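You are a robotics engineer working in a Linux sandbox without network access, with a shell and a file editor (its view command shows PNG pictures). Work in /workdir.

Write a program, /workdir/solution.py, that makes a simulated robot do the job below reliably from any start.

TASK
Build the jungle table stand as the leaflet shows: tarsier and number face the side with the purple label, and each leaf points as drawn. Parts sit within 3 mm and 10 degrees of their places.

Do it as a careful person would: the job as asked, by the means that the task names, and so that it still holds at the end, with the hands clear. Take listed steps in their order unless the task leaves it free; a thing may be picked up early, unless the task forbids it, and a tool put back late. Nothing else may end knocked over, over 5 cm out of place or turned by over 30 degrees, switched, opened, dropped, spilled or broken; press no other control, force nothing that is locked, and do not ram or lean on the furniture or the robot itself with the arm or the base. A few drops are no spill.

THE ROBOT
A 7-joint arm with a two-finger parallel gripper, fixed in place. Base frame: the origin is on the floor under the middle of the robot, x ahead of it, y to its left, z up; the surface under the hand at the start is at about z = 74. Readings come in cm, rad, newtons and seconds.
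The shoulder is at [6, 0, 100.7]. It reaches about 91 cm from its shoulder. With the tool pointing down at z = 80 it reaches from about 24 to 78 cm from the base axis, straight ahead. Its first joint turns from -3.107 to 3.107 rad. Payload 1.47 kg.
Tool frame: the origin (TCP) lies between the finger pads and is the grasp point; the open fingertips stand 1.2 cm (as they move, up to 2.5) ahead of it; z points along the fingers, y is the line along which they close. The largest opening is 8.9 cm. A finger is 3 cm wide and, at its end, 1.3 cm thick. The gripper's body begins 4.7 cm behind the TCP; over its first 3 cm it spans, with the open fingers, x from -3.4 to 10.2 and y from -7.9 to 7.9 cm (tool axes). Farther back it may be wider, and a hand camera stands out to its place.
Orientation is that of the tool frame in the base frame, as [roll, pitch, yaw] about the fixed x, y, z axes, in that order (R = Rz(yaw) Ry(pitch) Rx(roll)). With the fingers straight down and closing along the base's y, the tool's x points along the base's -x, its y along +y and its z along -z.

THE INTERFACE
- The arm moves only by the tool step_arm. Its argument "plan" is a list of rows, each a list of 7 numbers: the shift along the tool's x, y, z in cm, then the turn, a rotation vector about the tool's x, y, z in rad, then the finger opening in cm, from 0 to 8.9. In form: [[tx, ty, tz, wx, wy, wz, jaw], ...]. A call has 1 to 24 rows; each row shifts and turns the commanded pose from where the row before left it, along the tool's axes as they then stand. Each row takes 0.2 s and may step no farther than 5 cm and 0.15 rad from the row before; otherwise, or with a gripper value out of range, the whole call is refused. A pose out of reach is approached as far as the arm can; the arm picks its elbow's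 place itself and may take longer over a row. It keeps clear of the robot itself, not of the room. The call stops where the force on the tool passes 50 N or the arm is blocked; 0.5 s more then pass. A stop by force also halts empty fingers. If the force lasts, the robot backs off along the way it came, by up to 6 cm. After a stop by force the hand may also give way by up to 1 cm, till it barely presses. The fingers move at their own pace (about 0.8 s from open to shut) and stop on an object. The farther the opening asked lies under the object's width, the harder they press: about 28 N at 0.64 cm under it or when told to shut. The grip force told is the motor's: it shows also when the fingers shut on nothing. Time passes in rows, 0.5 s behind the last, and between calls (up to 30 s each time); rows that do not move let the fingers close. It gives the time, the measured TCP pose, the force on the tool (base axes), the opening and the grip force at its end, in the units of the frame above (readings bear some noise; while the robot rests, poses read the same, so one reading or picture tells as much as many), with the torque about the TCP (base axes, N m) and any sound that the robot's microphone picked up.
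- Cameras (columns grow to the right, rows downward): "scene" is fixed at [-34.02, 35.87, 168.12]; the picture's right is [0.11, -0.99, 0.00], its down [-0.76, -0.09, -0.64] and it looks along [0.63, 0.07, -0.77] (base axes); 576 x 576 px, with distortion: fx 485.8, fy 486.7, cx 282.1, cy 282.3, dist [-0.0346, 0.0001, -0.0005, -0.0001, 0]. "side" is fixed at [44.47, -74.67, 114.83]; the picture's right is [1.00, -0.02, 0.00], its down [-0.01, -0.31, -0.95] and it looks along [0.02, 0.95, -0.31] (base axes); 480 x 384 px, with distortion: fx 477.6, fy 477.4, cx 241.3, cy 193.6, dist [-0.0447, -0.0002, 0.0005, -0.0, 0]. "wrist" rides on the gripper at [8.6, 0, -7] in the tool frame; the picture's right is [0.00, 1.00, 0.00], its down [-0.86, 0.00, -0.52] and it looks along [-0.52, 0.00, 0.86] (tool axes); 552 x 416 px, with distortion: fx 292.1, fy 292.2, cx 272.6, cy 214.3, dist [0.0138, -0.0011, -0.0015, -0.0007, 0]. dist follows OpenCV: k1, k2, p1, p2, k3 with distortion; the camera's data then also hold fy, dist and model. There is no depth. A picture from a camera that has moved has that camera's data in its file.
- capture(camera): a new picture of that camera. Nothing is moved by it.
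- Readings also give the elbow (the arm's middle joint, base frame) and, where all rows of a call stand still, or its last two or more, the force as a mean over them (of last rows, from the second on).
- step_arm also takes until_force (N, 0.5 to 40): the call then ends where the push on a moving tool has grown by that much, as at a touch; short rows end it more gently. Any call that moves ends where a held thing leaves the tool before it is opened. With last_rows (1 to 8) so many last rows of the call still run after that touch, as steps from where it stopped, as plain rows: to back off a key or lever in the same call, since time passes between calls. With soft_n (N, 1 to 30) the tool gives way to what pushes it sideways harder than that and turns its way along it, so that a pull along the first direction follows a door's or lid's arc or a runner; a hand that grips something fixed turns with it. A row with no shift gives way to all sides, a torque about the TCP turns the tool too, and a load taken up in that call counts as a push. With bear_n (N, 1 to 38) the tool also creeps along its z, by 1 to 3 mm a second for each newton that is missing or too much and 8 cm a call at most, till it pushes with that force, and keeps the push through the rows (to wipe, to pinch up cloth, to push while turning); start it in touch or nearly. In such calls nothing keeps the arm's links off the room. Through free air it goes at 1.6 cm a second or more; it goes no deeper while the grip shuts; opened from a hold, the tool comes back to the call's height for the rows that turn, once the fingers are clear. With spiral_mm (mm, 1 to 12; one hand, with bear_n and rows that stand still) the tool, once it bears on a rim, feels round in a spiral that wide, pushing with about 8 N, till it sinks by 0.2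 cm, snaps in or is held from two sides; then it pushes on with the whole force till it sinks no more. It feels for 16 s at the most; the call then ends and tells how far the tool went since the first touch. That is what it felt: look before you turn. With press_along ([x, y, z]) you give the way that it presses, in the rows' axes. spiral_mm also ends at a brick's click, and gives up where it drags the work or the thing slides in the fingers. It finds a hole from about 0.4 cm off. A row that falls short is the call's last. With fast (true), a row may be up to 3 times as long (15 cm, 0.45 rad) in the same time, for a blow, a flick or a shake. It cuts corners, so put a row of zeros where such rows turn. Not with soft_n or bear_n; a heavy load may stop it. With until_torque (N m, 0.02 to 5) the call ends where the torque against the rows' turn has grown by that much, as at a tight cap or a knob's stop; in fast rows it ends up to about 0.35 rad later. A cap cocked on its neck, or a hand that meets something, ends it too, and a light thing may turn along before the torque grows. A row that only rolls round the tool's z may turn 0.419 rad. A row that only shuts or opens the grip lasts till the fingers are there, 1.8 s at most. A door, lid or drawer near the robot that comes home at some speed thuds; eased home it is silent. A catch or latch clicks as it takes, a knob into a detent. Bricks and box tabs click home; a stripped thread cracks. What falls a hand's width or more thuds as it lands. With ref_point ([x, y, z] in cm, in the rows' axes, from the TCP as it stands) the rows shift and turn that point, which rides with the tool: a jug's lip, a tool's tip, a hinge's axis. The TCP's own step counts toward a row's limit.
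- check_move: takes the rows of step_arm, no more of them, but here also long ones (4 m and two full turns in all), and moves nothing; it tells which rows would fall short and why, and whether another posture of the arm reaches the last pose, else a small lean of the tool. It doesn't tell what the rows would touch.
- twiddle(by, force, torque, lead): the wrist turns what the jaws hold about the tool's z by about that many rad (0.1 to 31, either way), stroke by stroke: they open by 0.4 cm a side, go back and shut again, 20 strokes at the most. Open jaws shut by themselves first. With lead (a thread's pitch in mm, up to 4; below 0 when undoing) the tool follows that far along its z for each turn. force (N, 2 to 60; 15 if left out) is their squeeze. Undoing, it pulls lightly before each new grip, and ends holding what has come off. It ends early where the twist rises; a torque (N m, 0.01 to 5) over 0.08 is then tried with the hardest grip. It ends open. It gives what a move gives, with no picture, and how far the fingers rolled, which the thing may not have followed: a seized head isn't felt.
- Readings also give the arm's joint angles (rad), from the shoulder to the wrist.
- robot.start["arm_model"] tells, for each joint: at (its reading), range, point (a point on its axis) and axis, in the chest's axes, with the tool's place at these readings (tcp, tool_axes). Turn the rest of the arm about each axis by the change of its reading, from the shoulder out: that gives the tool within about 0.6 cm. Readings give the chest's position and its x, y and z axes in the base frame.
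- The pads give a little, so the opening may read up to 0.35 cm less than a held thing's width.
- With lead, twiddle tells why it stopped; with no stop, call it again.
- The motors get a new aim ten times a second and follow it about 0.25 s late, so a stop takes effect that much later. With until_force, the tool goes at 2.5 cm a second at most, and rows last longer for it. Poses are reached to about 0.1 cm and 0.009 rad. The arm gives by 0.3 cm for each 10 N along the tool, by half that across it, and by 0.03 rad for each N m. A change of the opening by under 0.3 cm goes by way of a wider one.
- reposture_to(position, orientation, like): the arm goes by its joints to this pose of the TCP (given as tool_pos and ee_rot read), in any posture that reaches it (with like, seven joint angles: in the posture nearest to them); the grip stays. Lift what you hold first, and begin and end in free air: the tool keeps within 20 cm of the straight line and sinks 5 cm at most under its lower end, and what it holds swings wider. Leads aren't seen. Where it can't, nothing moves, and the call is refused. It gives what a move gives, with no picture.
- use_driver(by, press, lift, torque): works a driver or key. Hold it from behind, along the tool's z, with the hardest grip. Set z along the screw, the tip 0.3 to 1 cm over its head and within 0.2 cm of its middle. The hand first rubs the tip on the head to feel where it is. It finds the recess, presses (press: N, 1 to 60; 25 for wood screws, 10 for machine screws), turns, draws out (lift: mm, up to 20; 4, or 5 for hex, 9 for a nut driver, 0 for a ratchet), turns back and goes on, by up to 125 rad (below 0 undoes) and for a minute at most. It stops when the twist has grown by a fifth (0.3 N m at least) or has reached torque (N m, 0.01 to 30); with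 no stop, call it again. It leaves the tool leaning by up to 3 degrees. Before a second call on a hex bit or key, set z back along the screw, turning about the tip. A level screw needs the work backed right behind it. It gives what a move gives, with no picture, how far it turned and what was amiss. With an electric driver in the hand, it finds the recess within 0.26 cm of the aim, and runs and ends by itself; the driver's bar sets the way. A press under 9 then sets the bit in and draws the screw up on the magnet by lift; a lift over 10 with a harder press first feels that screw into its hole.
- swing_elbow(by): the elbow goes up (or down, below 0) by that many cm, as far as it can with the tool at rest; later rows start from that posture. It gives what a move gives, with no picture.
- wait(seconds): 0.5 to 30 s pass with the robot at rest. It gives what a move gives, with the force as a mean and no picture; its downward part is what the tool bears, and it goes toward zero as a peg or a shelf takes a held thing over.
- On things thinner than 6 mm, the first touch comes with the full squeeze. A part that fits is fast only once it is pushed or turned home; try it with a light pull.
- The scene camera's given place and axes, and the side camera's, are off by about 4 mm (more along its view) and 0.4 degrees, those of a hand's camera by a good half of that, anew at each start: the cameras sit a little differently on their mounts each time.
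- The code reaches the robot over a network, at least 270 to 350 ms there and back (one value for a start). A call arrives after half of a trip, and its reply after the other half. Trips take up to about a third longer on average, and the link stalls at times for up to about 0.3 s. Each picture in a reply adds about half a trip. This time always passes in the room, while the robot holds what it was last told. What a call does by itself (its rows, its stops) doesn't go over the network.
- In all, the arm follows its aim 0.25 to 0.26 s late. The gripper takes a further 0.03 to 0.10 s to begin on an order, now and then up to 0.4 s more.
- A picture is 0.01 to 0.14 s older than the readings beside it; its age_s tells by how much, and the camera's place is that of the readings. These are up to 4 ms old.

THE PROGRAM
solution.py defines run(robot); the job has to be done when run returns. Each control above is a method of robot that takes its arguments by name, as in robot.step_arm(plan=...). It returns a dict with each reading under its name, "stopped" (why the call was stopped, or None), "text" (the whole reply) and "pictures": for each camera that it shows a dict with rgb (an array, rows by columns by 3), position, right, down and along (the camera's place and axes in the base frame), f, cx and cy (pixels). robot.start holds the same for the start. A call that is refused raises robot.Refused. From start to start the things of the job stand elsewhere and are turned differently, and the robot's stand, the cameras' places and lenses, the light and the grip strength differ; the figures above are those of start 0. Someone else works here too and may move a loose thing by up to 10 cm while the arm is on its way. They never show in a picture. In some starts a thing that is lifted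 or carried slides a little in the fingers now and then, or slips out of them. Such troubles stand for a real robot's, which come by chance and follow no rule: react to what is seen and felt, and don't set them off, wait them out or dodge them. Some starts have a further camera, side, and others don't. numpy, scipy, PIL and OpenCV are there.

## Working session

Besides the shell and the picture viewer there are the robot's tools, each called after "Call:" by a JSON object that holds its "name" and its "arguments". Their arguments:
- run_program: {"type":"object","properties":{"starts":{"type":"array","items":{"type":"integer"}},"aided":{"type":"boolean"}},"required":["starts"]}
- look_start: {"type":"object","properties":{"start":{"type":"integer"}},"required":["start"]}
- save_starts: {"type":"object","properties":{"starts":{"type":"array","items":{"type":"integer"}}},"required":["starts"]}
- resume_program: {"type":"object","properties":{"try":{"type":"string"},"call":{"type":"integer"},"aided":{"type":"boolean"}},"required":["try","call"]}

Start 0 reads:
clock: 0.0
tool_pos: [44.88, 11.31, 100.04]
ee_rot: [3.142, 0.0, 3.14]
ft_force: [0.4, 0.3, 0.5]
wrist_torque: [-0.01, -0.01, 0.01]
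finger_gap: 8.89
finger_force: 0.1
joint angles: [1.672, -0.691, -1.105, 2.152, -0.618, 1.386, -2.332]
elbow: [12.33, -16.22, 124.65]
chest position: [-0.01, 0.01, 100.7]
chest axes: [[1.0, -0.0002, 0.0], [0.0002, 1.0, 0.0], [0.0, 0.0, 1.0]]
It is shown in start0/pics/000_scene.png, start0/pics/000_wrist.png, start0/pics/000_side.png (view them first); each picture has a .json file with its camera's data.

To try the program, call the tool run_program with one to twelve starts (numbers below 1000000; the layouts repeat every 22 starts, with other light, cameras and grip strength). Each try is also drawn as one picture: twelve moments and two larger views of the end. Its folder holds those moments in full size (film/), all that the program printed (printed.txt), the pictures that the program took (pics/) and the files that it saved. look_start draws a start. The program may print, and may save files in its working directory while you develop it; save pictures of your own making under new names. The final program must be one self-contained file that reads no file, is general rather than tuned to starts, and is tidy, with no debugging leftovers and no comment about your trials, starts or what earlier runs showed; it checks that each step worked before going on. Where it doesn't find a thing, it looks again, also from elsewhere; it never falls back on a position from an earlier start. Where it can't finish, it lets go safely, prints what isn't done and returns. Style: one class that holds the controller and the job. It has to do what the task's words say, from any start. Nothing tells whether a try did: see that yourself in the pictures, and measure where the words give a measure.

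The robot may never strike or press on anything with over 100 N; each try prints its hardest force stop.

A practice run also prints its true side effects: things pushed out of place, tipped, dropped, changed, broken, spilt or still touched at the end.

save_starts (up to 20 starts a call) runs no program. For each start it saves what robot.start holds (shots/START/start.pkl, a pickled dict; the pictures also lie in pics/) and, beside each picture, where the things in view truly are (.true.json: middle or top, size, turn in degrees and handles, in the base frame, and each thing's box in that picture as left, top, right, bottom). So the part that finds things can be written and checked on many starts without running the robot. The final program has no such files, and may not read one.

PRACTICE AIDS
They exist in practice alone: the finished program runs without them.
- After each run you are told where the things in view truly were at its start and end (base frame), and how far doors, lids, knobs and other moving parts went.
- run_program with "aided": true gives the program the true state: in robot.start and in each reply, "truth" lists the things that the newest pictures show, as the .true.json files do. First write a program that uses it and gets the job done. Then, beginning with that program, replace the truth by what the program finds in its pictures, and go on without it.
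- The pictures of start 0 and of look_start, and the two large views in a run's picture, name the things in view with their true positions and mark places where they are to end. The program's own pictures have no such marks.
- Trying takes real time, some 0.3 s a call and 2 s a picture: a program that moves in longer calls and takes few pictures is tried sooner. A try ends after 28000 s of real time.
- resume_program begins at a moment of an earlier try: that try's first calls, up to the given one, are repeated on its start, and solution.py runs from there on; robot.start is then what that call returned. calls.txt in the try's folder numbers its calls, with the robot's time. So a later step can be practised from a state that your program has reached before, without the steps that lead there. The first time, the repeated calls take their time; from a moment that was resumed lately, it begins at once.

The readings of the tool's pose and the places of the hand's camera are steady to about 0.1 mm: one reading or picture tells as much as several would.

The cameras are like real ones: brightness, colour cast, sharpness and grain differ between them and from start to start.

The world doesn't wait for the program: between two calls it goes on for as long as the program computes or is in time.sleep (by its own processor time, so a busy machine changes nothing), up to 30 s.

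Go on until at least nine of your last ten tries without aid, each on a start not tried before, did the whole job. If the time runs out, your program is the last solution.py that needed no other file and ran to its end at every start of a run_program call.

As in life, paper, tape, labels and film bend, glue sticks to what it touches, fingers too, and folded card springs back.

```bash
cd /workdir; ls -laR . | head -50; cat start0/pics/*.json; python3 -c "import cv2, scipy, numpy; print(cv2.__version__, scipy.__version__, numpy.__version__)"; nproc; free -g
```

```text
.:
total 16
drwxr-xr-x  4 agent agent 4096 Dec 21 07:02 .
drwxr-xr-x 22 root  root  4096 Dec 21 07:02 ..
drwxr-xr-x  2 agent agent 4096 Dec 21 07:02 pics
drwxr-xr-x  3 agent agent 4096 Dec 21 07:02 start0

./pics:
total 8
drwxr-xr-x 2 agent agent 4096 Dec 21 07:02 .
drwxr-xr-x 4 agent agent 4096 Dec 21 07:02 ..

./start0:
total 12
drwxr-xr-x 3 agent agent 4096 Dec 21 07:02 .
drwxr-xr-x 4 agent agent 4096 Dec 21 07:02 ..
drwxr-xr-x 2 agent agent 4096 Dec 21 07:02 pics

./start0/pics:
total 956
drwxr-xr-x 2 agent agent   4096 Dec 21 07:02 .
drwxr-xr-x 3 agent agent   4096 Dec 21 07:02 ..
-rw-r--r-- 1 agent agent    276 Jan  1  1970 000_scene.json
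-rw-r--r-- 1 agent agent 429800 Jan  1  1970 000_scene.png
-rw-r--r-- 1 agent agent    274 Jan  1  1970 000_side.json
-rw-r--r-- 1 agent agent 255697 Jan  1  1970 000_side.png
-rw-r--r-- 1 agent agent    271 Jan  1  1970 000_wrist.json
-rw-r--r-- 1 agent agent 269434 Jan  1  1970 000_wrist.png
{"position": [-34.02, 35.87, 168.12], "right": [0.1144, -0.9934, 0.0], "down": [-0.7643, -0.088, -0.6388], "along": [0.6346, 0.0731, -0.7694], "f": 485.8, "cx": 282.1, "cy": 282.3, "fy": 486.7, "dist": [-0.0346, 0.0001, -0.0005, -0.0001, 0], "model": "radial", "age_s": 0.066}{"position": [44.47, -74.67, 114.83], "right": [0.9998, -0.0174, 0.0], "down": [-0.0054, -0.3124, -0.9499], "along": [0.0166, 0.9498, -0.3124], "f": 477.6, "cx": 241.3, "cy": 193.6, "fy": 477.4, "dist": [-0.0447, -0.0002, 0.0005, -0.0, 0], "model": "radial", "age_s": 0.097}{"position": [36.28, 11.29, 107.03], "right": [0.0011, 1.0, -0.0001], "down": [0.856, -0.0008, 0.517], "along": [0.517, -0.0007, -0.856], "f": 292.1, "cx": 272.6, "cy": 214.3, "fy": 292.2, "dist": [0.0138, -0.0011, -0.0015, -0.0007, 0], "model": "radial", "age_s": 0.049}4.12.0 1.16.1 2.3.5
2
               total        used        free      shared  buff/cache   available
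Mem:               3           0           3           0           0           3
Swap:              0           0           0
```

View /workdir/start0/pics/000_scene.png

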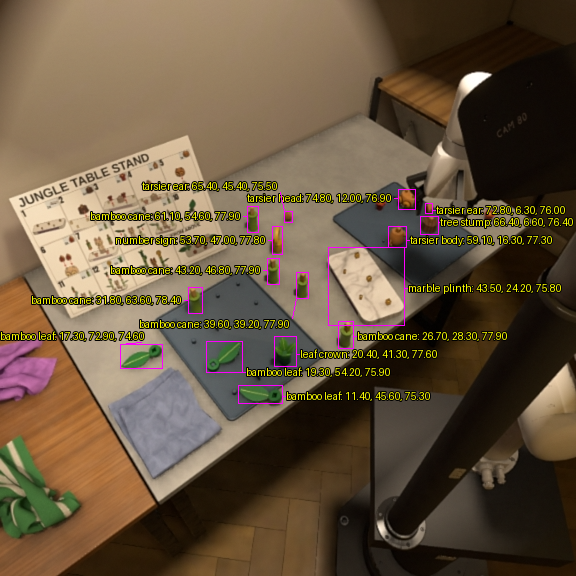

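View /workdir/start0/pics/000_wrist.png

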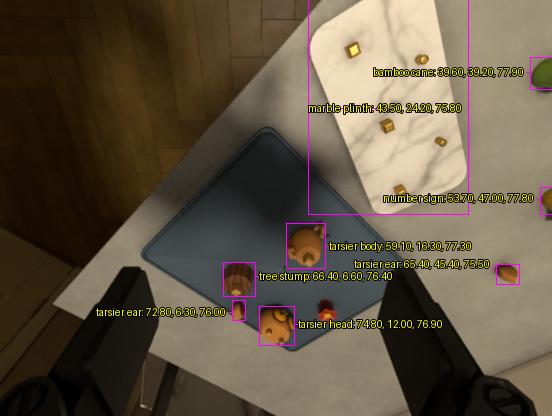

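View /workdir/start0/pics/000_side.png

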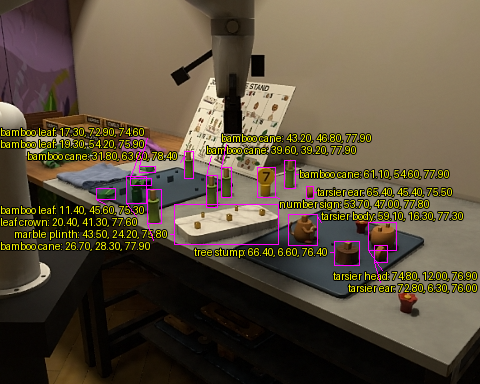

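Call:
{"name": "save_starts", "arguments": {"starts": [0,1,2,3,4,5,6,7,8,9,10,11,12,13,14,15,16,17,18,19]}}

```text
shots/0: start.pkl, pics/000_scene.true.json, pics/000_wrist.true.json, pics/000_side.true.json
shots/1: start.pkl, pics/000_scene.true.json, pics/000_wrist.true.json, pics/000_side.true.json
shots/2: start.pkl, pics/000_scene.true.json, pics/000_wrist.true.json, pics/000_side.true.json
shots/3: start.pkl, pics/000_scene.true.json, pics/000_wrist.true.json, pics/000_side.true.json
shots/4: start.pkl, pics/000_scene.true.json, pics/000_wrist.true.json, pics/000_side.true.json
shots/5: start.pkl, pics/000_scene.true.json, pics/000_wrist.true.json, pics/000_side.true.json
shots/6: start.pkl, pics/000_scene.true.json, pics/000_wrist.true.json, pics/000_side.true.json
shots/7: start.pkl, pics/000_scene.true.json, pics/000_wrist.true.json, pics/000_side.true.json
shots/8: start.pkl, pics/000_scene.true.json, pics/000_wrist.true.json, pics/000_side.true.json
shots/9: start.pkl, pics/000_scene.true.json, pics/000_wrist.true.json, pics/000_side.true.json
shots/10: start.pkl, pics/000_scene.true.json, pics/000_wrist.true.json, pics/000_side.true.json
shots/11: start.pkl, pics/000_scene.true.json, pics/000_wrist.true.json, pics/000_side.true.json
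shots/12: start.pkl, pics/000_scene.true.json, pics/000_wrist.true.json, pics/000_side.true.json
shots/13: start.pkl, pics/000_scene.true.json, pics/000_wrist.true.json, pics/000_side.true.json
shots/14: start.pkl, pics/000_scene.true.json, pics/000_wrist.true.json, pics/000_side.true.json
shots/15: start.pkl, pics/000_scene.true.json, pics/000_wrist.true.json, pics/000_side.true.json
shots/16: start.pkl, pics/000_scene.true.json, pics/000_wrist.true.json, pics/000_side.true.json
shots/17: start.pkl, pics/000_scene.true.json, pics/000_wrist.true.json, pics/000_side.true.json
shots/18: start.pkl, pics/000_scene.true.json, pics/000_wrist.true.json, pics/000_side.true.json
shots/19: start.pkl, pics/000_scene.true.json, pics/000_wrist.true.json, pics/000_side.true.json
```

Call:
{"name": "look_start", "arguments": {"start": 1}}

```text
clock: 0.0
tool_pos: [26.24, -29.26, 103.61]
ee_rot: [3.141, 0.0, -3.141]
ft_force: [0.1, -0.2, -0.1]
wrist_torque: [-0.01, -0.02, 0.0]
finger_gap: 8.85
finger_force: 0.0
joint angles: [-0.958, -0.419, -0.005, 2.25, -0.002, 1.311, 2.178]
elbow: [1.86, 5.67, 129.41]
chest position: [-0.01, -0.0, 100.71]
chest axes: [[1.0, 0.0, 0.0], [0.0, 1.0, 0.0], [0.0, 0.0, 1.0]]
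pictures: runs/002_start1/pics/000_scene.png, runs/002_start1/pics/000_wrist.png, runs/002_start1/pics/000_side.png
```

```bash
cd /workdir; ls -R shots/0 runs; for f in shots/0/pics/*.true.json; do echo $f; python3 -c "
import json,sys
d=json.load(open('$f'))
print(type(d))
for t in (d if isinstance(d,list) else d.items()): print(t)
"; done; python3 -c "
import pickle
d=pickle.load(open('shots/0/start.pkl','rb'))
for k,v in d.items():
    if k!='pictures': print(k,v)
for k,v in d['pictures'].items(): print(k,{a:(b if a!='rgb' else b.shape) for a,b in v.items()})
"
```

```text
runs:
002_start1

runs/002_start1:
pics

runs/002_start1/pics:
000_scene.json
000_scene.png
000_side.json
000_side.png
000_wrist.json
000_wrist.png

shots/0:
pics
start.pkl

shots/0/pics:
000_scene.json
000_scene.png
000_scene.true.json
000_side.json
000_side.png
000_side.true.json
000_wrist.json
000_wrist.png
000_wrist.true.json
shots/0/pics/000_scene.true.json
<class 'dict'>
('time_s', 0.0)
('things', [{'name': 'marble plinth', 'centre': [43.5, 24.2, 75.8], 'size': [22.0, 11.0, 3.6], 'yaw': -152.0, 'tilt': 0, 'foot_top_z': [74.0, 77.6], 'box': [328, 247, 404, 325]}, {'name': 'bamboo cane', 'centre': [39.6, 39.2, 77.9], 'size': [2.7, 2.7, 7.8], 'yaw': 154.0, 'tilt': 0, 'foot_top_z': [74.0, 81.8], 'box': [296, 272, 308, 298]}, {'name': 'bamboo cane', 'centre': [31.8, 63.6, 78.4], 'size': [2.7, 2.7, 7.8], 'yaw': -45.0, 'tilt': 0, 'foot_top_z': [74.5, 82.3], 'box': [188, 287, 202, 313]}, {'name': 'bamboo cane', 'centre': [61.1, 54.6, 77.9], 'size': [2.7, 2.7, 7.8], 'yaw': 102.0, 'tilt': 0, 'foot_top_z': [74.0, 81.8], 'box': [247, 206, 258, 232]}, {'name': 'bamboo cane', 'centre': [26.7, 28.3, 77.9], 'size': [2.7, 2.7, 7.8], 'yaw': 130.0, 'tilt': 0, 'foot_top_z': [74.0, 81.8], 'box': [338, 321, 353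, 348]}, {'name': 'bamboo cane', 'centre': [43.2, 46.8, 77.9], 'size': [2.7, 2.7, 7.8], 'yaw': 39.0, 'tilt': 0, 'foot_top_z': [74.0, 81.8], 'box': [267, 258, 279, 284]}, {'name': 'bamboo leaf', 'centre': [11.4, 45.6, 75.3], 'size': [9.3, 3.7, 2.8], 'yaw': 84.0, 'tilt': 18, 'foot_top_z': [72.6, 78.1], 'box': [238, 385, 282, 403]}, {'name': 'bamboo leaf', 'centre': [19.3, 54.2, 75.9], 'size': [9.3, 3.7, 2.8], 'yaw': -45.0, 'tilt': 0, 'foot_top_z': [74.5, 77.4], 'box': [206, 341, 242, 372]}, {'name': 'bamboo leaf', 'centre': [17.3, 72.9, 74.6], 'size': [9.3, 3.7, 2.8], 'yaw': 123.0, 'tilt': 21, 'foot_top_z': [71.6, 77.6], 'box': [120, 344, 162, 368]}, {'name': 'leaf crown', 'centre': [20.4, 41.3, 77.6], 'size': [5.0, 5.0, 6.2], 'yaw': 20.0, 'tilt': 0, 'foot_top_z': [74.5, 80.7], 'box': [274, 336, 296, 366]}, {'name': 'number sign', 'centre': [53.7, 47.0, 77.8], 'size': [4.8, 2.7, 7.7], 'yaw': -1.0, 'tilt': 0, 'foot_top_z': [74.0, 81.7], 'box': [272, 226, 282, 254]}, {'name': 'tree stump', 'centre': [66.4, 6.6, 76.4], 'size': [4.6, 4.6, 3.8], 'yaw': 41.0, 'tilt': 0, 'foot_top_z': [74.5, 78.3], 'box': [420, 216, 438, 234]}, {'name': 'tarsier body', 'centre': [59.1, 16.3, 77.3], 'size': [4.5, 6.2, 5.6], 'yaw': 56.0, 'tilt': 0, 'foot_top_z': [74.5, 80.1], 'box': [388, 226, 406, 247]}, {'name': 'tarsier head', 'centre': [74.8, 12.0, 76.9], 'size': [5.6, 5.0, 4.9], 'yaw': -139.0, 'tilt': 0, 'foot_top_z': [74.5, 79.4], 'box': [398, 189, 415, 209]}, {'name': 'tarsier ear', 'centre': [65.4, 45.4, 75.5], 'size': [2.1, 1.3, 3.0], 'yaw': 101.0, 'tilt': 0, 'foot_top_z': [74.0, 77.0], 'box': [284, 211, 292, 222]}, {'name': 'tarsier ear', 'centre': [72.8, 6.3, 76.0], 'size': [2.1, 1.3, 3.0], 'yaw': -159.0, 'tilt': 0, 'foot_top_z': [74.5, 77.5], 'box': [425, 203, 432, 213]}])
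shots/0/pics/000_side.true.json
<class 'dict'>
('time_s', 0.0)
('things', [{'name': 'marble plinth', 'centre': [43.5, 24.2, 75.8], 'size': [22.0, 11.0, 3.6], 'yaw': -152.0, 'tilt': 0, 'foot_top_z': [74.0, 77.6], 'box': [174, 204, 278, 244]}, {'name': 'bamboo cane', 'centre': [39.6, 39.2, 77.9], 'size': [2.7, 2.7, 7.8], 'yaw': 154.0, 'tilt': 0, 'foot_top_z': [74.0, 81.8], 'box': [206, 175, 217, 207]}, {'name': 'bamboo cane', 'centre': [31.8, 63.6, 78.4], 'size': [2.7, 2.7, 7.8], 'yaw': -45.0, 'tilt': 0, 'foot_top_z': [74.5, 82.3], 'box': [184, 151, 193, 178]}, {'name': 'bamboo cane', 'centre': [61.1, 54.6, 77.9], 'size': [2.7, 2.7, 7.8], 'yaw': 102.0, 'tilt': 0, 'foot_top_z': [74.0, 81.8], 'box': [284, 160, 295, 188]}, {'name': 'bamboo cane', 'centre': [26.7, 28.3, 77.9], 'size': [2.7, 2.7, 7.8], 'yaw': 130.0, 'tilt': 0, 'foot_top_z': [74.0, 81.8], 'box': [147, 189, 161, 223]}, {'name': 'bamboo cane', 'centre': [43.2, 46.8, 77.9], 'size': [2.7, 2.7, 7.8], 'yaw': 39.0, 'tilt': 0, 'foot_top_z': [74.0, 81.8], 'box': [221, 167, 231, 197]}, {'name': 'bamboo leaf', 'centre': [11.4, 45.6, 75.3], 'size': [9.3, 3.7, 2.8], 'yaw': 84.0, 'tilt': 18, 'foot_top_z': [72.6, 78.1], 'box': [96, 188, 115, 199]}, {'name': 'bamboo leaf', 'centre': [19.3, 54.2, 75.9], 'size': [9.3, 3.7, 2.8], 'yaw': -45.0, 'tilt': 0, 'foot_top_z': [74.5, 77.4], 'box': [130, 178, 151, 185]}, {'name': 'bamboo leaf', 'centre': [17.3, 72.9, 74.6], 'size': [9.3, 3.7, 2.8], 'yaw': 123.0, 'tilt': 21, 'foot_top_z': [71.6, 77.6], 'box': [139, 166, 155, 172]}, {'name': 'leaf crown', 'centre': [20.4, 41.3, 77.6], 'size': [5.0, 5.0, 6.2], 'yaw': 20.0, 'tilt': 0, 'foot_top_z': [74.5, 80.7], 'box': [126, 176, 146, 203]}, {'name': 'number sign', 'centre': [53.7, 47.0, 77.8], 'size': [4.8, 2.7, 7.7], 'yaw': -1.0, 'tilt': 0, 'foot_top_z':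 [74.0, 81.7], 'box': [257, 167, 275, 197]}, {'name': 'tree stump', 'centre': [66.4, 6.6, 76.4], 'size': [4.6, 4.6, 3.8], 'yaw': 41.0, 'tilt': 0, 'foot_top_z': [74.5, 78.3], 'box': [334, 241, 359, 265]}, {'name': 'tarsier body', 'centre': [59.1, 16.3, 77.3], 'size': [4.5, 6.2, 5.6], 'yaw': 56.0, 'tilt': 0, 'foot_top_z': [74.5, 80.1], 'box': [288, 214, 317, 245]}, {'name': 'tarsier head', 'centre': [74.8, 12.0, 76.9], 'size': [5.6, 5.0, 4.9], 'yaw': -139.0, 'tilt': 0, 'foot_top_z': [74.5, 79.4], 'box': [368, 222, 396, 250]}, {'name': 'tarsier ear', 'centre': [65.4, 45.4, 75.5], 'size': [2.1, 1.3, 3.0], 'yaw': 101.0, 'tilt': 0, 'foot_top_z': [74.0, 77.0], 'box': [306, 186, 313, 198]}, {'name': 'tarsier ear', 'centre': [72.8, 6.3, 76.0], 'size': [2.1, 1.3, 3.0], 'yaw': -159.0, 'tilt': 0, 'foot_top_z': [74.5, 77.5], 'box': [374, 245, 387, 262]}])
shots/0/pics/000_wrist.true.json
<class 'dict'>
('time_s', 0.0)
('things', [{'name': 'marble plinth', 'centre': [43.5, 24.2, 75.8], 'size': [22.0, 11.0, 3.6], 'yaw': -152.0, 'tilt': 0, 'foot_top_z': [74.0, 77.6], 'box': [308, -2, 468, 214]}, {'name': 'bamboo cane', 'centre': [39.6, 39.2, 77.9], 'size': [2.7, 2.7, 7.8], 'yaw': 154.0, 'tilt': 0, 'foot_top_z': [74.0, 81.8], 'box': [530, 57, 559, 89]}, {'name': 'bamboo cane', 'centre': [31.8, 63.6, 78.4], 'size': [2.7, 2.7, 7.8], 'yaw': -45.0, 'tilt': 0, 'foot_top_z': [74.5, 82.3]}, {'name': 'bamboo cane', 'centre': [61.1, 54.6, 77.9], 'size': [2.7, 2.7, 7.8], 'yaw': 102.0, 'tilt': 0, 'foot_top_z': [74.0, 81.8]}, {'name': 'bamboo cane', 'centre': [26.7, 28.3, 77.9], 'size': [2.7, 2.7, 7.8], 'yaw': 130.0, 'tilt': 0, 'foot_top_z': [74.0, 81.8]}, {'name': 'bamboo cane', 'centre': [43.2, 46.8, 77.9], 'size': [2.7, 2.7, 7.8], 'yaw': 39.0, 'tilt': 0, 'foot_top_z': [74.0, 81.8]}, {'name': 'bamboo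 leaf', 'centre': [11.4, 45.6, 75.3], 'size': [9.3, 3.7, 2.8], 'yaw': 84.0, 'tilt': 18, 'foot_top_z': [72.6, 78.1]}, {'name': 'bamboo leaf', 'centre': [19.3, 54.2, 75.9], 'size': [9.3, 3.7, 2.8], 'yaw': -45.0, 'tilt': 0, 'foot_top_z': [74.5, 77.4]}, {'name': 'bamboo leaf', 'centre': [17.3, 72.9, 74.6], 'size': [9.3, 3.7, 2.8], 'yaw': 123.0, 'tilt': 21, 'foot_top_z': [71.6, 77.6]}, {'name': 'leaf crown', 'centre': [20.4, 41.3, 77.6], 'size': [5.0, 5.0, 6.2], 'yaw': 20.0, 'tilt': 0, 'foot_top_z': [74.5, 80.7]}, {'name': 'number sign', 'centre': [53.7, 47.0, 77.8], 'size': [4.8, 2.7, 7.7], 'yaw': -1.0, 'tilt': 0, 'foot_top_z': [74.0, 81.7], 'box': [540, 187, 557, 214]}, {'name': 'tree stump', 'centre': [66.4, 6.6, 76.4], 'size': [4.6, 4.6, 3.8], 'yaw': 41.0, 'tilt': 0, 'foot_top_z': [74.5, 78.3], 'box': [223, 262, 255, 296]}, {'name': 'tarsier body', 'centre': [59.1, 16.3, 77.3], 'size': [4.5, 6.2, 5.6], 'yaw': 56.0, 'tilt': 0, 'foot_top_z': [74.5, 80.1], 'box': [286, 223, 325, 268]}, {'name': 'tarsier head', 'centre': [74.8, 12.0, 76.9], 'size': [5.6, 5.0, 4.9], 'yaw': -139.0, 'tilt': 0, 'foot_top_z': [74.5, 79.4], 'box': [259, 306, 294, 345]}, {'name': 'tarsier ear', 'centre': [65.4, 45.4, 75.5], 'size': [2.1, 1.3, 3.0], 'yaw': 101.0, 'tilt': 0, 'foot_top_z': [74.0, 77.0], 'box': [496, 264, 519, 284]}, {'name': 'tarsier ear', 'centre': [72.8, 6.3, 76.0], 'size': [2.1, 1.3, 3.0], 'yaw': -159.0, 'tilt': 0, 'foot_top_z': [74.5, 77.5], 'box': [232, 300, 245, 320]}])
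stopped None
text clock: 0.0
tool_pos: [44.88, 11.31, 100.04]
ee_rot: [3.142, 0.0, 3.14]
ft_force: [0.4, 0.3, 0.5]
wrist_torque: [-0.01, -0.01, 0.01]
finger_gap: 8.89
finger_force: 0.1
joint angles: [1.672, -0.691, -1.105, 2.152, -0.618, 1.386, -2.332]
elbow: [12.33, -16.22, 124.65]
chest position: [-0.01, 0.01, 100.7]
chest axes: [[1.0, -0.0002, 0.0], [0.0002, 1.0, 0.0], [0.0, 0.0, 1.0]]
clock 0.0
tool_pos [44.88, 11.31, 100.04]
ee_rot [3.142, 0.0, 3.14]
ft_force [0.4, 0.3, 0.5]
wrist_torque [-0.01, -0.01, 0.01]
finger_gap 8.89
finger_force 0.1
joint angles [1.672, -0.691, -1.105, 2.152, -0.618, 1.386, -2.332]
elbow [12.33, -16.22, 124.65]
chest position [-0.01, 0.01, 100.7]
chest axes [[1.0, -0.0002, 0.0], [0.0002, 1.0, 0.0], [0.0, 0.0, 1.0]]
arm_model {'at': [1.67185, -0.69115, -1.10427, 2.15182, -0.61767, 1.38666, -2.33141], 'range': [[-3.05433, 3.05433], [-2.02458, 2.05949], [-3.05433, 3.05433], [-0.05236, 3.15905], [-3.05433, 3.05433], [-1.65806, 3.10669], [-3.05433, 3.05433]], 'point': [[6.0, 0.0, 0.0], [6.0, 0.0, 0.0], [7.88, -18.58, 22.58], [12.36, -16.3, 24.08], [39.64, 5.82, 24.02], [39.64, 5.82, 24.02], [44.89, 11.32, 14.32]], 'axis': [[0.0, 0.0, 1.0], [-0.9949, -0.1009, 0.0], [0.0643, -0.6342, 0.7705], [-0.517, 0.6393, 0.5693], [0.6782, 0.7116, -0.1832], [-0.7239, 0.6899, -0.0001], [0.0, -0.0001, -1.0]], 'slides': [False, False, False, False, False, False, False], 'tcp': [44.89, 11.32, -0.66], 'tool_axes': [[-1.0, 0.0008, 0.0], [0.0008, 1.0, -0.0001], [0.0, -0.0001, -1.0]]}
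scene {'position': array([-34.02,  35.87, 168.12]), 'right': array([ 0.1144, -0.9934,  0.    ]), 'down': array([-0.7643, -0.088 , -0.6388]), 'along': array([ 0.6346,  0.0731, -0.7694]), 'f': 485.8, 'cx': 282.1, 'cy': 282.3, 'fy': 486.7, 'dist': array([-0.0346,  0.0001, -0.0005, -0.0001,  0.    ]), 'model': 'radial', 'age_s': 0.066, 'rgb': (576, 576, 3)}
wrist {'position': array([ 36.28,  11.29, 107.03]), 'right': array([ 1.1e-03,  1.0e+00, -1.0e-04]), 'down': array([ 8.56e-01, -8.00e-04,  5.17e-01]), 'along': array([ 5.17e-01, -7.00e-04, -8.56e-01]), 'f': 292.1, 'cx': 272.6, 'cy': 214.3, 'fy': 292.2, 'dist': array([ 0.0138, -0.0011, -0.0015, -0.0007,  0.    ]), 'model': 'radial', 'age_s': 0.049, 'rgb': (416, 552, 3)}
side {'position': array([ 44.47, -74.67, 114.83]), 'right': array([ 0.9998, -0.0174,  0.    ]), 'down': array([-0.0054, -0.3124, -0.9499]), 'along': array([ 0.0166,  0.9498, -0.3124]), 'f': 477.6, 'cx': 241.3, 'cy': 193.6, 'fy': 477.4, 'dist': array([-0.0447, -0.0002,  0.0005, -0.    ,  0.    ]), 'model': 'radial', 'age_s': 0.097, 'rgb': (384, 480, 3)}
```

View /workdir/runs/002_start1/pics/000_scene.png

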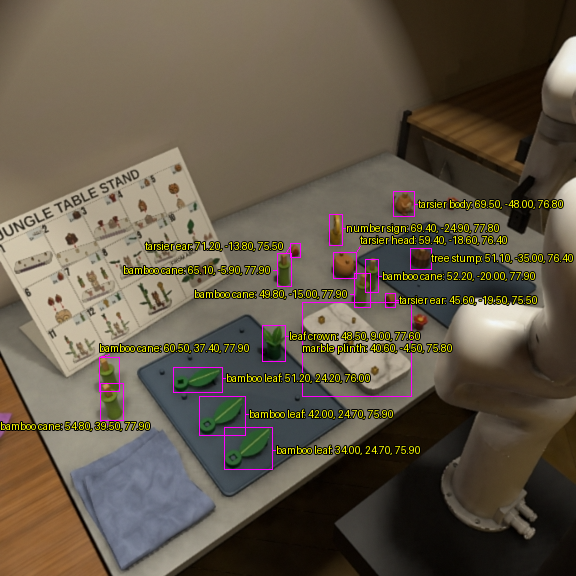

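```bash
cd /workdir; mkdir -p v; python3 -c "
import cv2, numpy as np
for k in range(0,20,4):
    ims=[cv2.imread(f'shots/{i}/pics/000_scene.png') for i in range(k,k+4)]
    print([im.shape for im in ims])
    ims=[cv2.resize(im,(768,768),interpolation=cv2.INTER_CUBIC) for im in ims]
    cv2.imwrite(f'v/scene{k}.jpg',np.vstack([np.hstack(ims[:2]),np.hstack(ims[2:])]))
"
```

```text
[(576, 576, 3), (576, 576, 3), (576, 576, 3), (576, 576, 3)]
[(576, 576, 3), (576, 576, 3), (576, 576, 3), (576, 576, 3)]
[(576, 576, 3), (576, 576, 3), (576, 576, 3), (576, 576, 3)]
[(576, 576, 3), (576, 576, 3), (576, 576, 3), (576, 576, 3)]
[(576, 576, 3), (576, 576, 3), (576, 576, 3), (576, 576, 3)]
```

View /workdir/v/scene0.jpg

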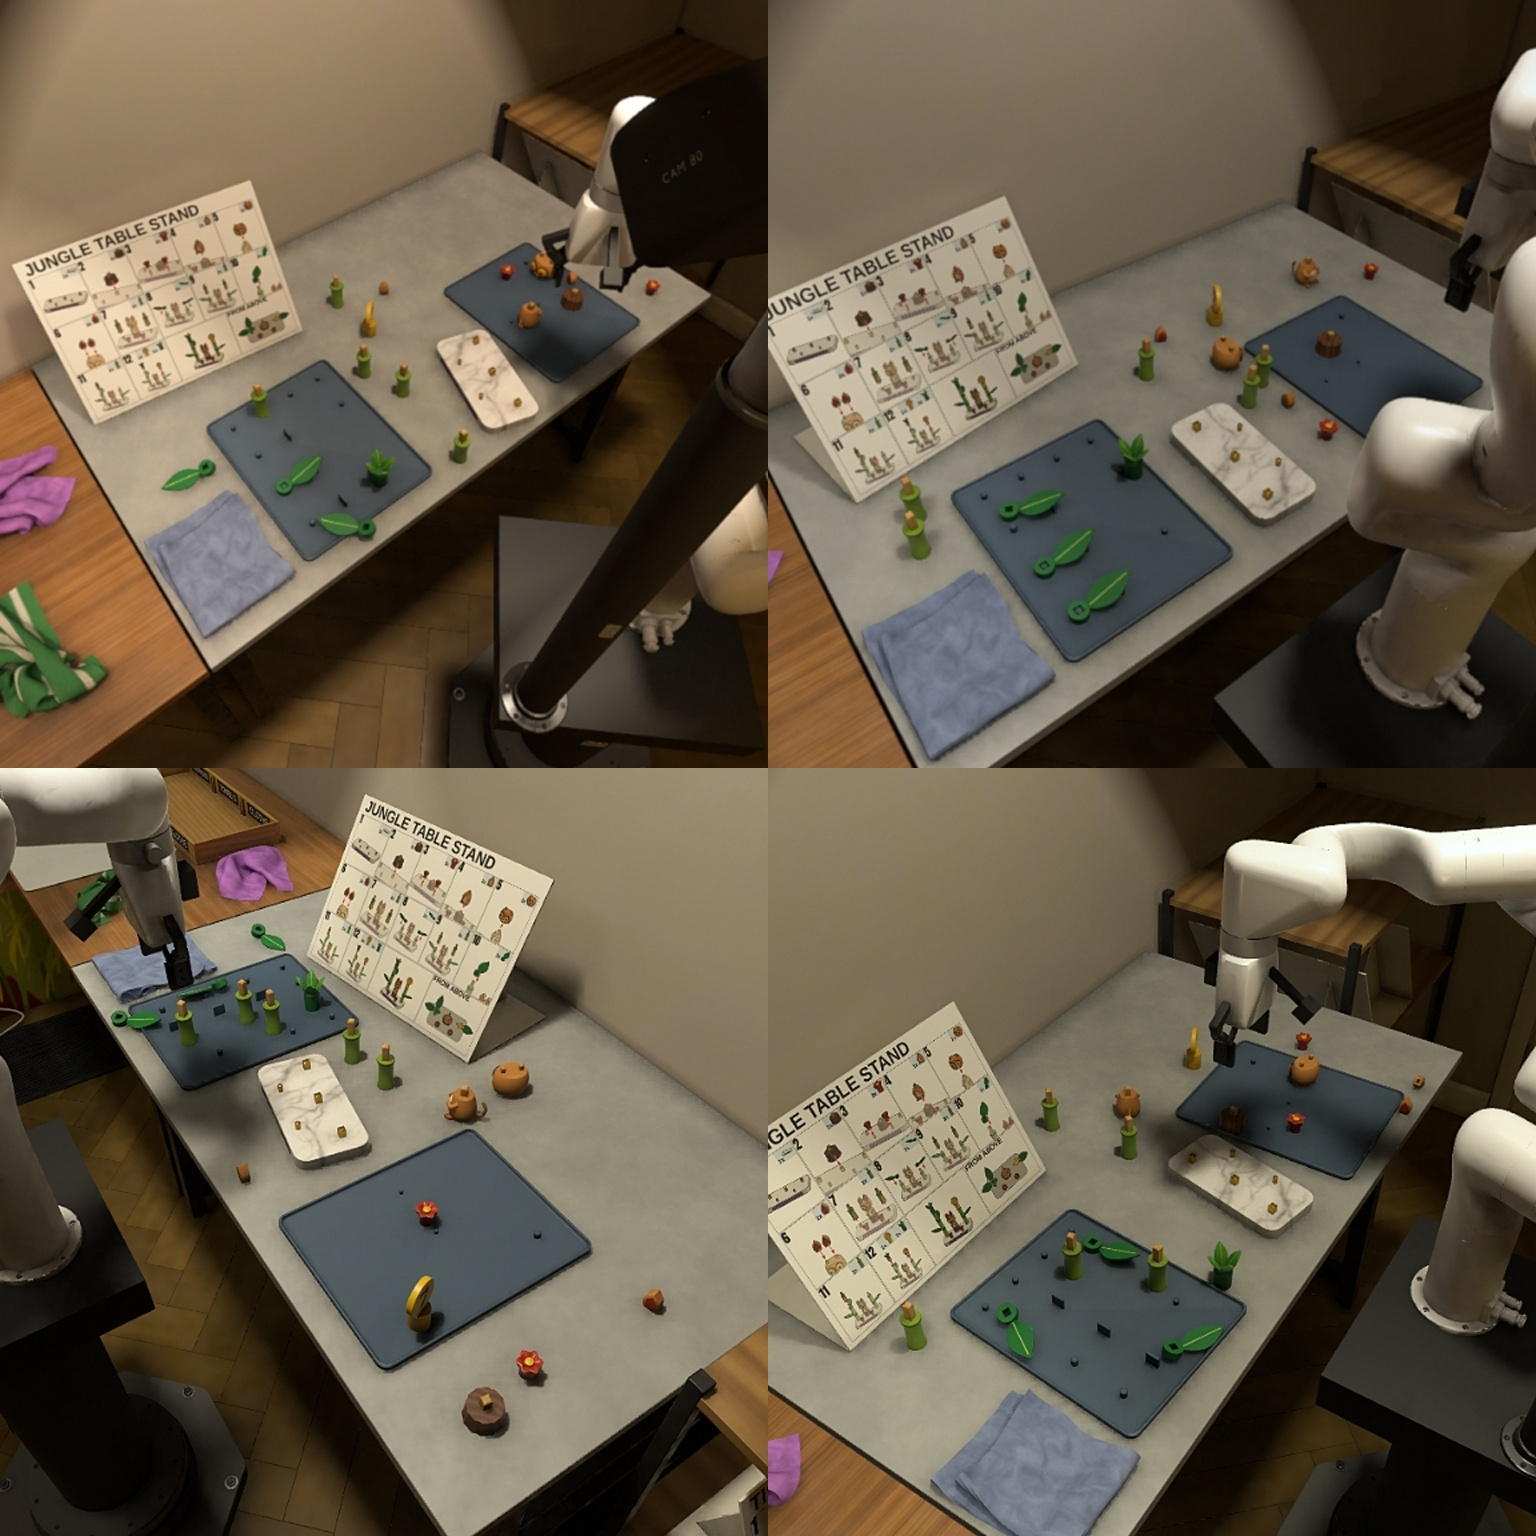

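Call:
{"name": "save_starts", "arguments": {"starts": [20,21,22,23,24,25,26,27,28,29,30,31,32,33,34,35,36,37,38,39]}}

```text
shots/20: start.pkl, pics/000_scene.true.json, pics/000_wrist.true.json, pics/000_side.true.json
shots/21: start.pkl, pics/000_scene.true.json, pics/000_wrist.true.json, pics/000_side.true.json
shots/22: start.pkl, pics/000_scene.true.json, pics/000_wrist.true.json, pics/000_side.true.json
shots/23: start.pkl, pics/000_scene.true.json, pics/000_wrist.true.json, pics/000_side.true.json
shots/24: start.pkl, pics/000_scene.true.json, pics/000_wrist.true.json, pics/000_side.true.json
shots/25: start.pkl, pics/000_scene.true.json, pics/000_wrist.true.json, pics/000_side.true.json
shots/26: start.pkl, pics/000_scene.true.json, pics/000_wrist.true.json, pics/000_side.true.json
shots/27: start.pkl, pics/000_scene.true.json, pics/000_wrist.true.json, pics/000_side.true.json
shots/28: start.pkl, pics/000_scene.true.json, pics/000_wrist.true.json, pics/000_side.true.json
shots/29: start.pkl, pics/000_scene.true.json, pics/000_wrist.true.json, pics/000_side.true.json
shots/30: start.pkl, pics/000_scene.true.json, pics/000_wrist.true.json, pics/000_side.true.json
shots/31: start.pkl, pics/000_scene.true.json, pics/000_wrist.true.json, pics/000_side.true.json
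shots/32: start.pkl, pics/000_scene.true.json, pics/000_wrist.true.json, pics/000_side.true.json
shots/33: start.pkl, pics/000_scene.true.json, pics/000_wrist.true.json, pics/000_side.true.json
shots/34: start.pkl, pics/000_scene.true.json, pics/000_wrist.true.json, pics/000_side.true.json
shots/35: start.pkl, pics/000_scene.true.json, pics/000_wrist.true.json, pics/000_side.true.json
shots/36: start.pkl, pics/000_scene.true.json, pics/000_wrist.true.json, pics/000_side.true.json
shots/37: start.pkl, pics/000_scene.true.json, pics/000_wrist.true.json, pics/000_side.true.json
shots/38: start.pkl, pics/000_scene.true.json, pics/000_wrist.true.json, pics/000_side.true.json
shots/39: start.pkl, pics/000_scene.true.json, pics/000_wrist.true.json, pics/000_side.true.json
```

```bash
cd /workdir; python3 -c "
import json,pickle,glob,numpy as np
for i in range(24):
    d=pickle.load(open(f'shots/{i}/start.pkl','rb'))
    T=json.load(open(f'shots/{i}/pics/000_scene.true.json'))['things']
    P=[t for t in T if 'plinth' in t['name']]
    rs=[np.hypot(*t['centre'][:2]) for t in T]
    print(i,len(T),list(d['pictures']),'tcp',d['tool_pos'],'pl',[(p['centre'],p['yaw']) for p in P],'r %.0f %.0f'%(min(rs),max(rs)),'tilt',[(t['name'][-4:],t['tilt']) for t in T if t['tilt']], 'cam',d['pictures']['scene']['position'].round(0))
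"
```

```text
0 16 ['scene', 'wrist', 'side'] tcp [44.88, 11.31, 100.04] pl [([43.5, 24.2, 75.8], -152.0)] r 39 82 tilt [('leaf', 18), ('leaf', 21)] cam [-34.  36. 168.]
1 16 ['scene', 'wrist', 'side'] tcp [26.24, -29.26, 103.61] pl [([40.6, -4.5, 75.8], -3.0)] r 41 84 tilt [('leaf', 2)] cam [-11.  51. 156.]
2 16 ['scene', 'wrist', 'side'] tcp [34.89, 14.04, 98.6] pl [([48.2, 2.1, 75.8], -101.0)] r 34 82 tilt [('leaf', 21), ('leaf', 33), ('leaf', 14)] cam [ 10. -76. 155.]
3 16 ['scene', 'wrist', 'side'] tcp [44.74, -5.53, 99.49] pl [([42.0, -3.1, 75.8], -11.0)] r 38 78 tilt [('leaf', 28), ('leaf', 1), ('leaf', 18), (' ear', 129)] cam [ -5.  95. 175.]
4 16 ['scene', 'wrist', 'side'] tcp [47.85, -6.16, 105.66] pl [([46.4, -2.1, 75.8], -88.0)] r 30 79 tilt [('leaf', 22), ('leaf', 21)] cam [-11.  66. 198.]
5 16 ['scene', 'wrist', 'side'] tcp [45.3, 9.58, 105.67] pl [([38.5, 33.6, 75.8], -45.0)] r 37 83 tilt [('leaf', 22), ('leaf', 21)] cam [-31.  66. 159.]
6 16 ['scene', 'wrist', 'side'] tcp [42.23, -3.47, 109.35] pl [([38.9, 36.3, 75.8], -55.0)] r 36 83 tilt [('leaf', 12)] cam [-37.  31. 159.]
7 16 ['scene', 'wrist', 'side'] tcp [47.52, 24.36, 100.88] pl [([45.8, -9.3, 75.8], -90.0)] r 35 82 tilt [('leaf', 17), ('leaf', 27), ('leaf', 21)] cam [-11. -90. 167.]
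8 16 ['scene', 'wrist', 'side'] tcp [40.24, 35.1, 106.9] pl [([45.7, 38.6, 75.8], -143.0)] r 33 81 tilt [] cam [-46.  36. 152.]
9 16 ['scene', 'wrist', 'side'] tcp [29.75, 35.11, 103.75] pl [([44.3, 32.2, 75.8], -45.0)] r 44 89 tilt [('leaf', 7), ('leaf', 2), ('leaf', 21)] cam [ 44. -48. 142.]
10 16 ['scene', 'wrist', 'side'] tcp [36.47, 14.28, 105.19] pl [([40.7, 1.8, 75.8], -117.0)] r 37 73 tilt [('leaf', 22), ('leaf', 21)] cam [ 10. -56. 167.]
11 16 ['scene', 'wrist', 'side'] tcp [43.08, -16.89, 103.74] pl [([63.8, 9.5, 75.8], 2.0)] r 43 84 tilt [('leaf', 22), ('leaf', 21)] cam [  1. 106. 178.]
12 16 ['scene', 'wrist', 'side'] tcp [45.11, 10.41, 101.82] pl [([43.8, 30.4, 75.8], -57.0)] r 36 90 tilt [('leaf', 21), ('leaf', 22)] cam [-22.  43. 174.]
13 16 ['scene', 'wrist', 'side'] tcp [41.95, 10.68, 106.63] pl [([44.6, 32.1, 75.8], 149.0)] r 37 80 tilt [('leaf', 22), ('leaf', 21)] cam [-68.  46. 182.]
14 16 ['scene', 'wrist', 'side'] tcp [40.59, -22.26, 107.26] pl [([45.9, -2.4, 75.8], -92.0)] r 32 82 tilt [('leaf', 7), ('leaf', 17)] cam [ -5.  89. 174.]
15 16 ['scene', 'wrist', 'side'] tcp [43.94, 1.63, 108.32] pl [([37.3, 30.0, 75.8], -47.0)] r 34 76 tilt [('leaf', 16), ('leaf', 22), ('leaf', 21)] cam [-74.  75. 172.]
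16 16 ['scene', 'wrist', 'side'] tcp [39.89, -19.61, 107.46] pl [([53.0, 11.7, 75.8], 66.0)] r 42 78 tilt [('leaf', 19)] cam [  0. 118. 169.]
17 16 ['scene', 'wrist', 'side'] tcp [38.67, -25.44, 105.06] pl [([43.0, 5.3, 75.8], 0.0)] r 35 79 tilt [('leaf', 22), ('leaf', 7)] cam [-10. -65. 141.]
18 16 ['scene', 'wrist', 'side'] tcp [29.16, 35.02, 103.87] pl [([40.7, 28.3, 75.8], 43.0)] r 42 92 tilt [('leaf', 4), ('leaf', 17), ('leaf', 21)] cam [ 35. -86. 160.]
19 16 ['scene', 'wrist', 'side'] tcp [36.89, 11.84, 108.22] pl [([49.7, 29.3, 75.8], 44.0)] r 37 92 tilt [('leaf', 22), ('leaf', 21), ('leaf', 21)] cam [-37.  75. 145.]
20 16 ['scene', 'wrist', 'side'] tcp [40.93, 34.17, 109.33] pl [([41.2, 27.8, 75.8], -47.0)] r 35 83 tilt [('leaf', 22), ('leaf', 21)] cam [-73.  69. 161.]
21 16 ['scene', 'wrist', 'side'] tcp [45.18, 10.04, 99.42] pl [([75.3, -16.3, 75.8], 176.0)] r 30 90 tilt [('leaf', 11), ('leaf', 16), (' ear', 90)] cam [ 70. -78. 167.]
22 16 ['scene', 'wrist', 'side'] tcp [46.69, -0.4, 105.48] pl [([43.5, 24.2, 75.8], -152.0)] r 39 82 tilt [('leaf', 18), ('leaf', 21)] cam [-41.  34. 160.]
23 16 ['scene', 'wrist', 'side'] tcp [43.82, -0.87, 104.35] pl [([40.6, -4.5, 75.8], -3.0)] r 41 84 tilt [('leaf', 2)] cam [-19.  54. 144.]
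```

```bash
cd /workdir; mkdir -p dev; cat > dev/cam.py <<'E'
import numpy as np, cv2, json, pickle
def load(path):
    d=json.load(open(path[:-4]+'.json'))
    d={k:(np.array(v) if isinstance(v,list) else v) for k,v in d.items()}
    d['rgb']=cv2.imread(path)[:,:,::-1].copy()
    return d
def K(p): return np.array([[p['f'],0,p['cx']],[0,p.get('fy',p['f']),p['cy']],[0,0,1.]])
def R(p): return np.array([p['right'],p['down'],p['along']],float)
def ray(p,uv):
    n=cv2.undistortPoints(np.array(uv,float).reshape(-1,1,2),K(p),np.array(p.get('dist',[0]*5),float)).reshape(-1,2)
    return np.c_[n,np.ones(len(n))]@R(p)
def plane(p,uv,z):
    r=ray(p,uv); t=(z-p['position'][2])/r[:,2]
    return p['position']+r*t[:,None]
def proj(p,X):
    X=(np.array(X,float).reshape(-1,3)-p['position'])@R(p).T
    return cv2.projectPoints(X,np.zeros(3),np.zeros(3),K(p),np.array(p.get('dist',[0]*5),float))[0].reshape(-1,2)
E
python3 -c "
import sys; sys.path.insert(0,'dev')
from cam import *
p=load('shots/2/pics/000_scene.png')
print(plane(p,[[308*.75,(955-768)*.75],[470*.75,(1062-768)*.75]],74))
p=load('shots/1/pics/000_scene.png')
print(plane(p,[[(857-768)*.75,(502)*.75],[(1078-768)*.75,(372)*.75]],74))
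import pickle
for i in range(0,40,3):
    d=pickle.load(open(f'shots/{i}/start.pkl','rb'))
    print(i,[(k,v['rgb'].shape[:2],v['f'],v['cx'],v['cy'],v.get('dist',[0])[0], v['position'].round(0).tolist()) for k,v in d['pictures'].items() if k!='scene'], d['chest position'])
"
```

```text
[[69.74682527 39.95697198 74.        ]
 [76.18377453 -1.5793865  74.        ]]
[[67.67764942 42.60218015 74.        ]
 [72.39895773  2.1879498  74.        ]]
0 [('wrist', (416, 552), 292.1, 272.6, 214.3, np.float64(0.0138), [36.0, 11.0, 107.0]), ('side', (384, 480), 477.6, 241.3, 193.6, np.float64(-0.0447), [44.0, -75.0, 115.0])] [-0.01, 0.01, 100.7]
3 [('wrist', (416, 552), 292.1, 272.6, 214.3, np.float64(0.0138), [36.0, -6.0, 106.0]), ('side', (384, 480), 454.1, 241.3, 193.6, np.float64(-0.0447), [-14.0, -75.0, 121.0])] [0.01, 0.0, 100.7]
6 [('wrist', (416, 552), 292.1, 272.6, 214.3, np.float64(0.0138), [34.0, -3.0, 116.0]), ('side', (384, 480), 387.3, 241.3, 193.6, np.float64(-0.0447), [55.0, -65.0, 125.0])] [0.0, -0.01, 100.7]
9 [('wrist', (416, 552), 292.1, 272.6, 214.3, np.float64(0.0138), [21.0, 35.0, 111.0]), ('side', (384, 480), 396.4, 241.3, 193.6, np.float64(-0.0447), [-30.0, 95.0, 131.0])] [0.01, 0.0, 100.69]
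12 [('wrist', (416, 552), 292.1, 272.6, 214.3, np.float64(0.0138), [37.0, 10.0, 109.0]), ('side', (384, 480), 372.0, 241.3, 193.6, np.float64(-0.0447), [-50.0, 73.0, 108.0])] [-0.01, -0.0, 100.7]
15 [('wrist', (416, 552), 292.1, 272.6, 214.3, np.float64(0.0138), [35.0, 2.0, 115.0]), ('side', (384, 480), 428.6, 241.3, 193.6, np.float64(-0.0447), [-69.0, 46.0, 111.0])] [-0.01, 0.01, 100.7]
18 [('wrist', (416, 552), 292.1, 272.6, 214.3, np.float64(0.0138), [21.0, 35.0, 111.0]), ('side', (384, 480), 490.4, 241.3, 193.6, np.float64(-0.0447), [-82.0, 101.0, 112.0])] [0.01, -0.0, 100.69]
21 [('wrist', (416, 552), 292.1, 272.6, 214.3, np.float64(0.0138), [37.0, 10.0, 106.0]), ('side', (384, 480), 459.1, 241.3, 193.6, np.float64(-0.0447), [-13.0, -92.0, 110.0])] [0.01, 0.01, 100.68]
24 [('wrist', (416, 552), 292.1, 272.6, 214.3, np.float64(0.0138), [36.0, -13.0, 107.0]), ('side', (384, 480), 409.0, 241.3, 193.6, np.float64(-0.0447), [28.0, -95.0, 132.0])] [0.01, -0.0, 100.7]
27 [('wrist', (416, 552), 292.1, 272.6, 214.3, np.float64(0.0138), [22.0, 34.0, 113.0]), ('side', (384, 480), 490.4, 241.3, 193.6, np.float64(-0.0447), [105.0, -78.0, 143.0])] [0.01, 0.01, 100.7]
30 [('wrist', (416, 552), 292.1, 272.6, 214.3, np.float64(0.0138), [2.0, 46.0, 115.0]), ('side', (384, 480), 490.4, 241.3, 193.6, np.float64(-0.0447), [40.0, -59.0, 114.0])] [0.0, -0.0, 100.7]
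33 [('wrist', (416, 552), 292.1, 272.6, 214.3, np.float64(0.0138), [24.0, 32.0, 111.0]), ('side', (384, 480), 448.8, 241.3, 193.6, np.float64(-0.0447), [14.0, -83.0, 118.0])] [0.01, -0.0, 100.69]
36 [('wrist', (416, 552), 292.1, 272.6, 214.3, np.float64(0.0138), [29.0, 30.0, 116.0]), ('side', (384, 480), 379.7, 241.3, 193.6, np.float64(-0.0447), [-4.0, 76.0, 125.0])] [-0.01, -0.01, 100.71]
39 [('wrist', (416, 552), 292.1, 272.6, 214.3, np.float64(0.0138), [34.0, 0.0, 111.0]), ('side', (384, 480), 490.4, 241.3, 193.6, np.float64(-0.0447), [-2.0, -112.0, 143.0])] [0.0, -0.0, 100.71]
```

```bash
cd /workdir; cat > dev/base0.py <<'E'
import numpy as np, cv2, pickle, time
from scipy.spatial.transform import Rotation as Rot
def rz(a): return Rot.from_euler('z',a).as_matrix()
DOWN=np.diag([-1.,1.,-1.])
CAM_T=np.array([8.6,0,-7.]); 
class B:
    def __init__(s,robot):
        s.r=robot; s.last=robot.start; s.jaw=8.9
    def pose(s):
        return np.array(s.last['tool_pos'],float), Rot.from_euler('xyz',s.last['ee_rot']).as_matrix()
    def rows(s,p0,R0,p1,R1,jaw,step=4.5,turn=0.14):
        rv=Rot.from_matrix(R0.T@R1).as_rotvec()
        n=max(1,int(np.ceil(max(np.linalg.norm(p1-p0)/step,np.linalg.norm(rv)/turn))))
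        out=[];Rk=R0
        for k in range(n):
            out.append([*(Rk.T@(p1-p0)/n),*(rv/n),jaw]); Rk=Rk@Rot.from_rotvec(rv/n).as_matrix()
        return [[float(x) for x in r] for r in out]
    def go(s,p,R=None,jaw=None,step=4.5,**kw):
        p0,R0=s.pose(); p=np.array(p,float)
        if R is None: R=R0
        if jaw is not None: s.jaw=jaw
        rows=s.rows(p0,R0,p,R,s.jaw,step)
        for i in range(0,len(rows),24):
            s.last=s.r.step_arm(plan=rows[i:i+24],**kw)
            if s.last['stopped']: print('stopped',s.last['stopped']); break
        p2,R2=s.pose()
        print('go',p.round(2),'err',(p2-p).round(2),Rot.from_matrix(R2@R.T).as_rotvec().round(3),list(s.last.get('pictures',{})))
        return s.last
    def look_from(s,cpos,along,up=(0,0,1)):
        along=np.array(along,float); along/=np.linalg.norm(along)
        right=np.cross(along,up); right/=np.linalg.norm(right); down=np.cross(along,right)
        Ct=np.array([[0,1,0],[-0.856,0,-0.517],[-0.517,0,0.856]]).T
        R=np.array([right,down,along]).T@np.linalg.inv(Ct)
        R=Rot.from_matrix(R).as_matrix()
        return np.array(cpos)-R@CAM_T,R
E
cat dev/base0.py > solution.py; cat >> solution.py <<'E'
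def run(robot):
    b=B(robot)
    a=np.array([67.7,42.6,74]); c=np.array([72.4,2.2,74]); u=(c-a)/np.linalg.norm(c-a)
    back=np.array([-u[1],u[0],0]); 
    lean=np.radians(28)
    v=back*np.sin(lean)+np.array([0,0,np.cos(lean)]); n=np.cross(u,v)
    print(back,n)
    b.go([35,-10,108])
    print(b.last['text'])
    p,R=b.look_from(a+u*20.5+v*13+n*38,-n); b.go(p,R); r=robot.capture(camera='wrist'); print(r['text'])
    for vv in (21,13,5.5):
        for uu in ((7,16,25,34) if vv!=13 else (34,25,16,7)):
            al=-n if vv>10 else -n-v*0.3
            al=al/np.linalg.norm(al)
            p,R=b.look_from(a+u*uu+v*vv-al*17,al); b.go(p,R); robot.capture(camera='wrist')
E
```

```text
(no output)
```

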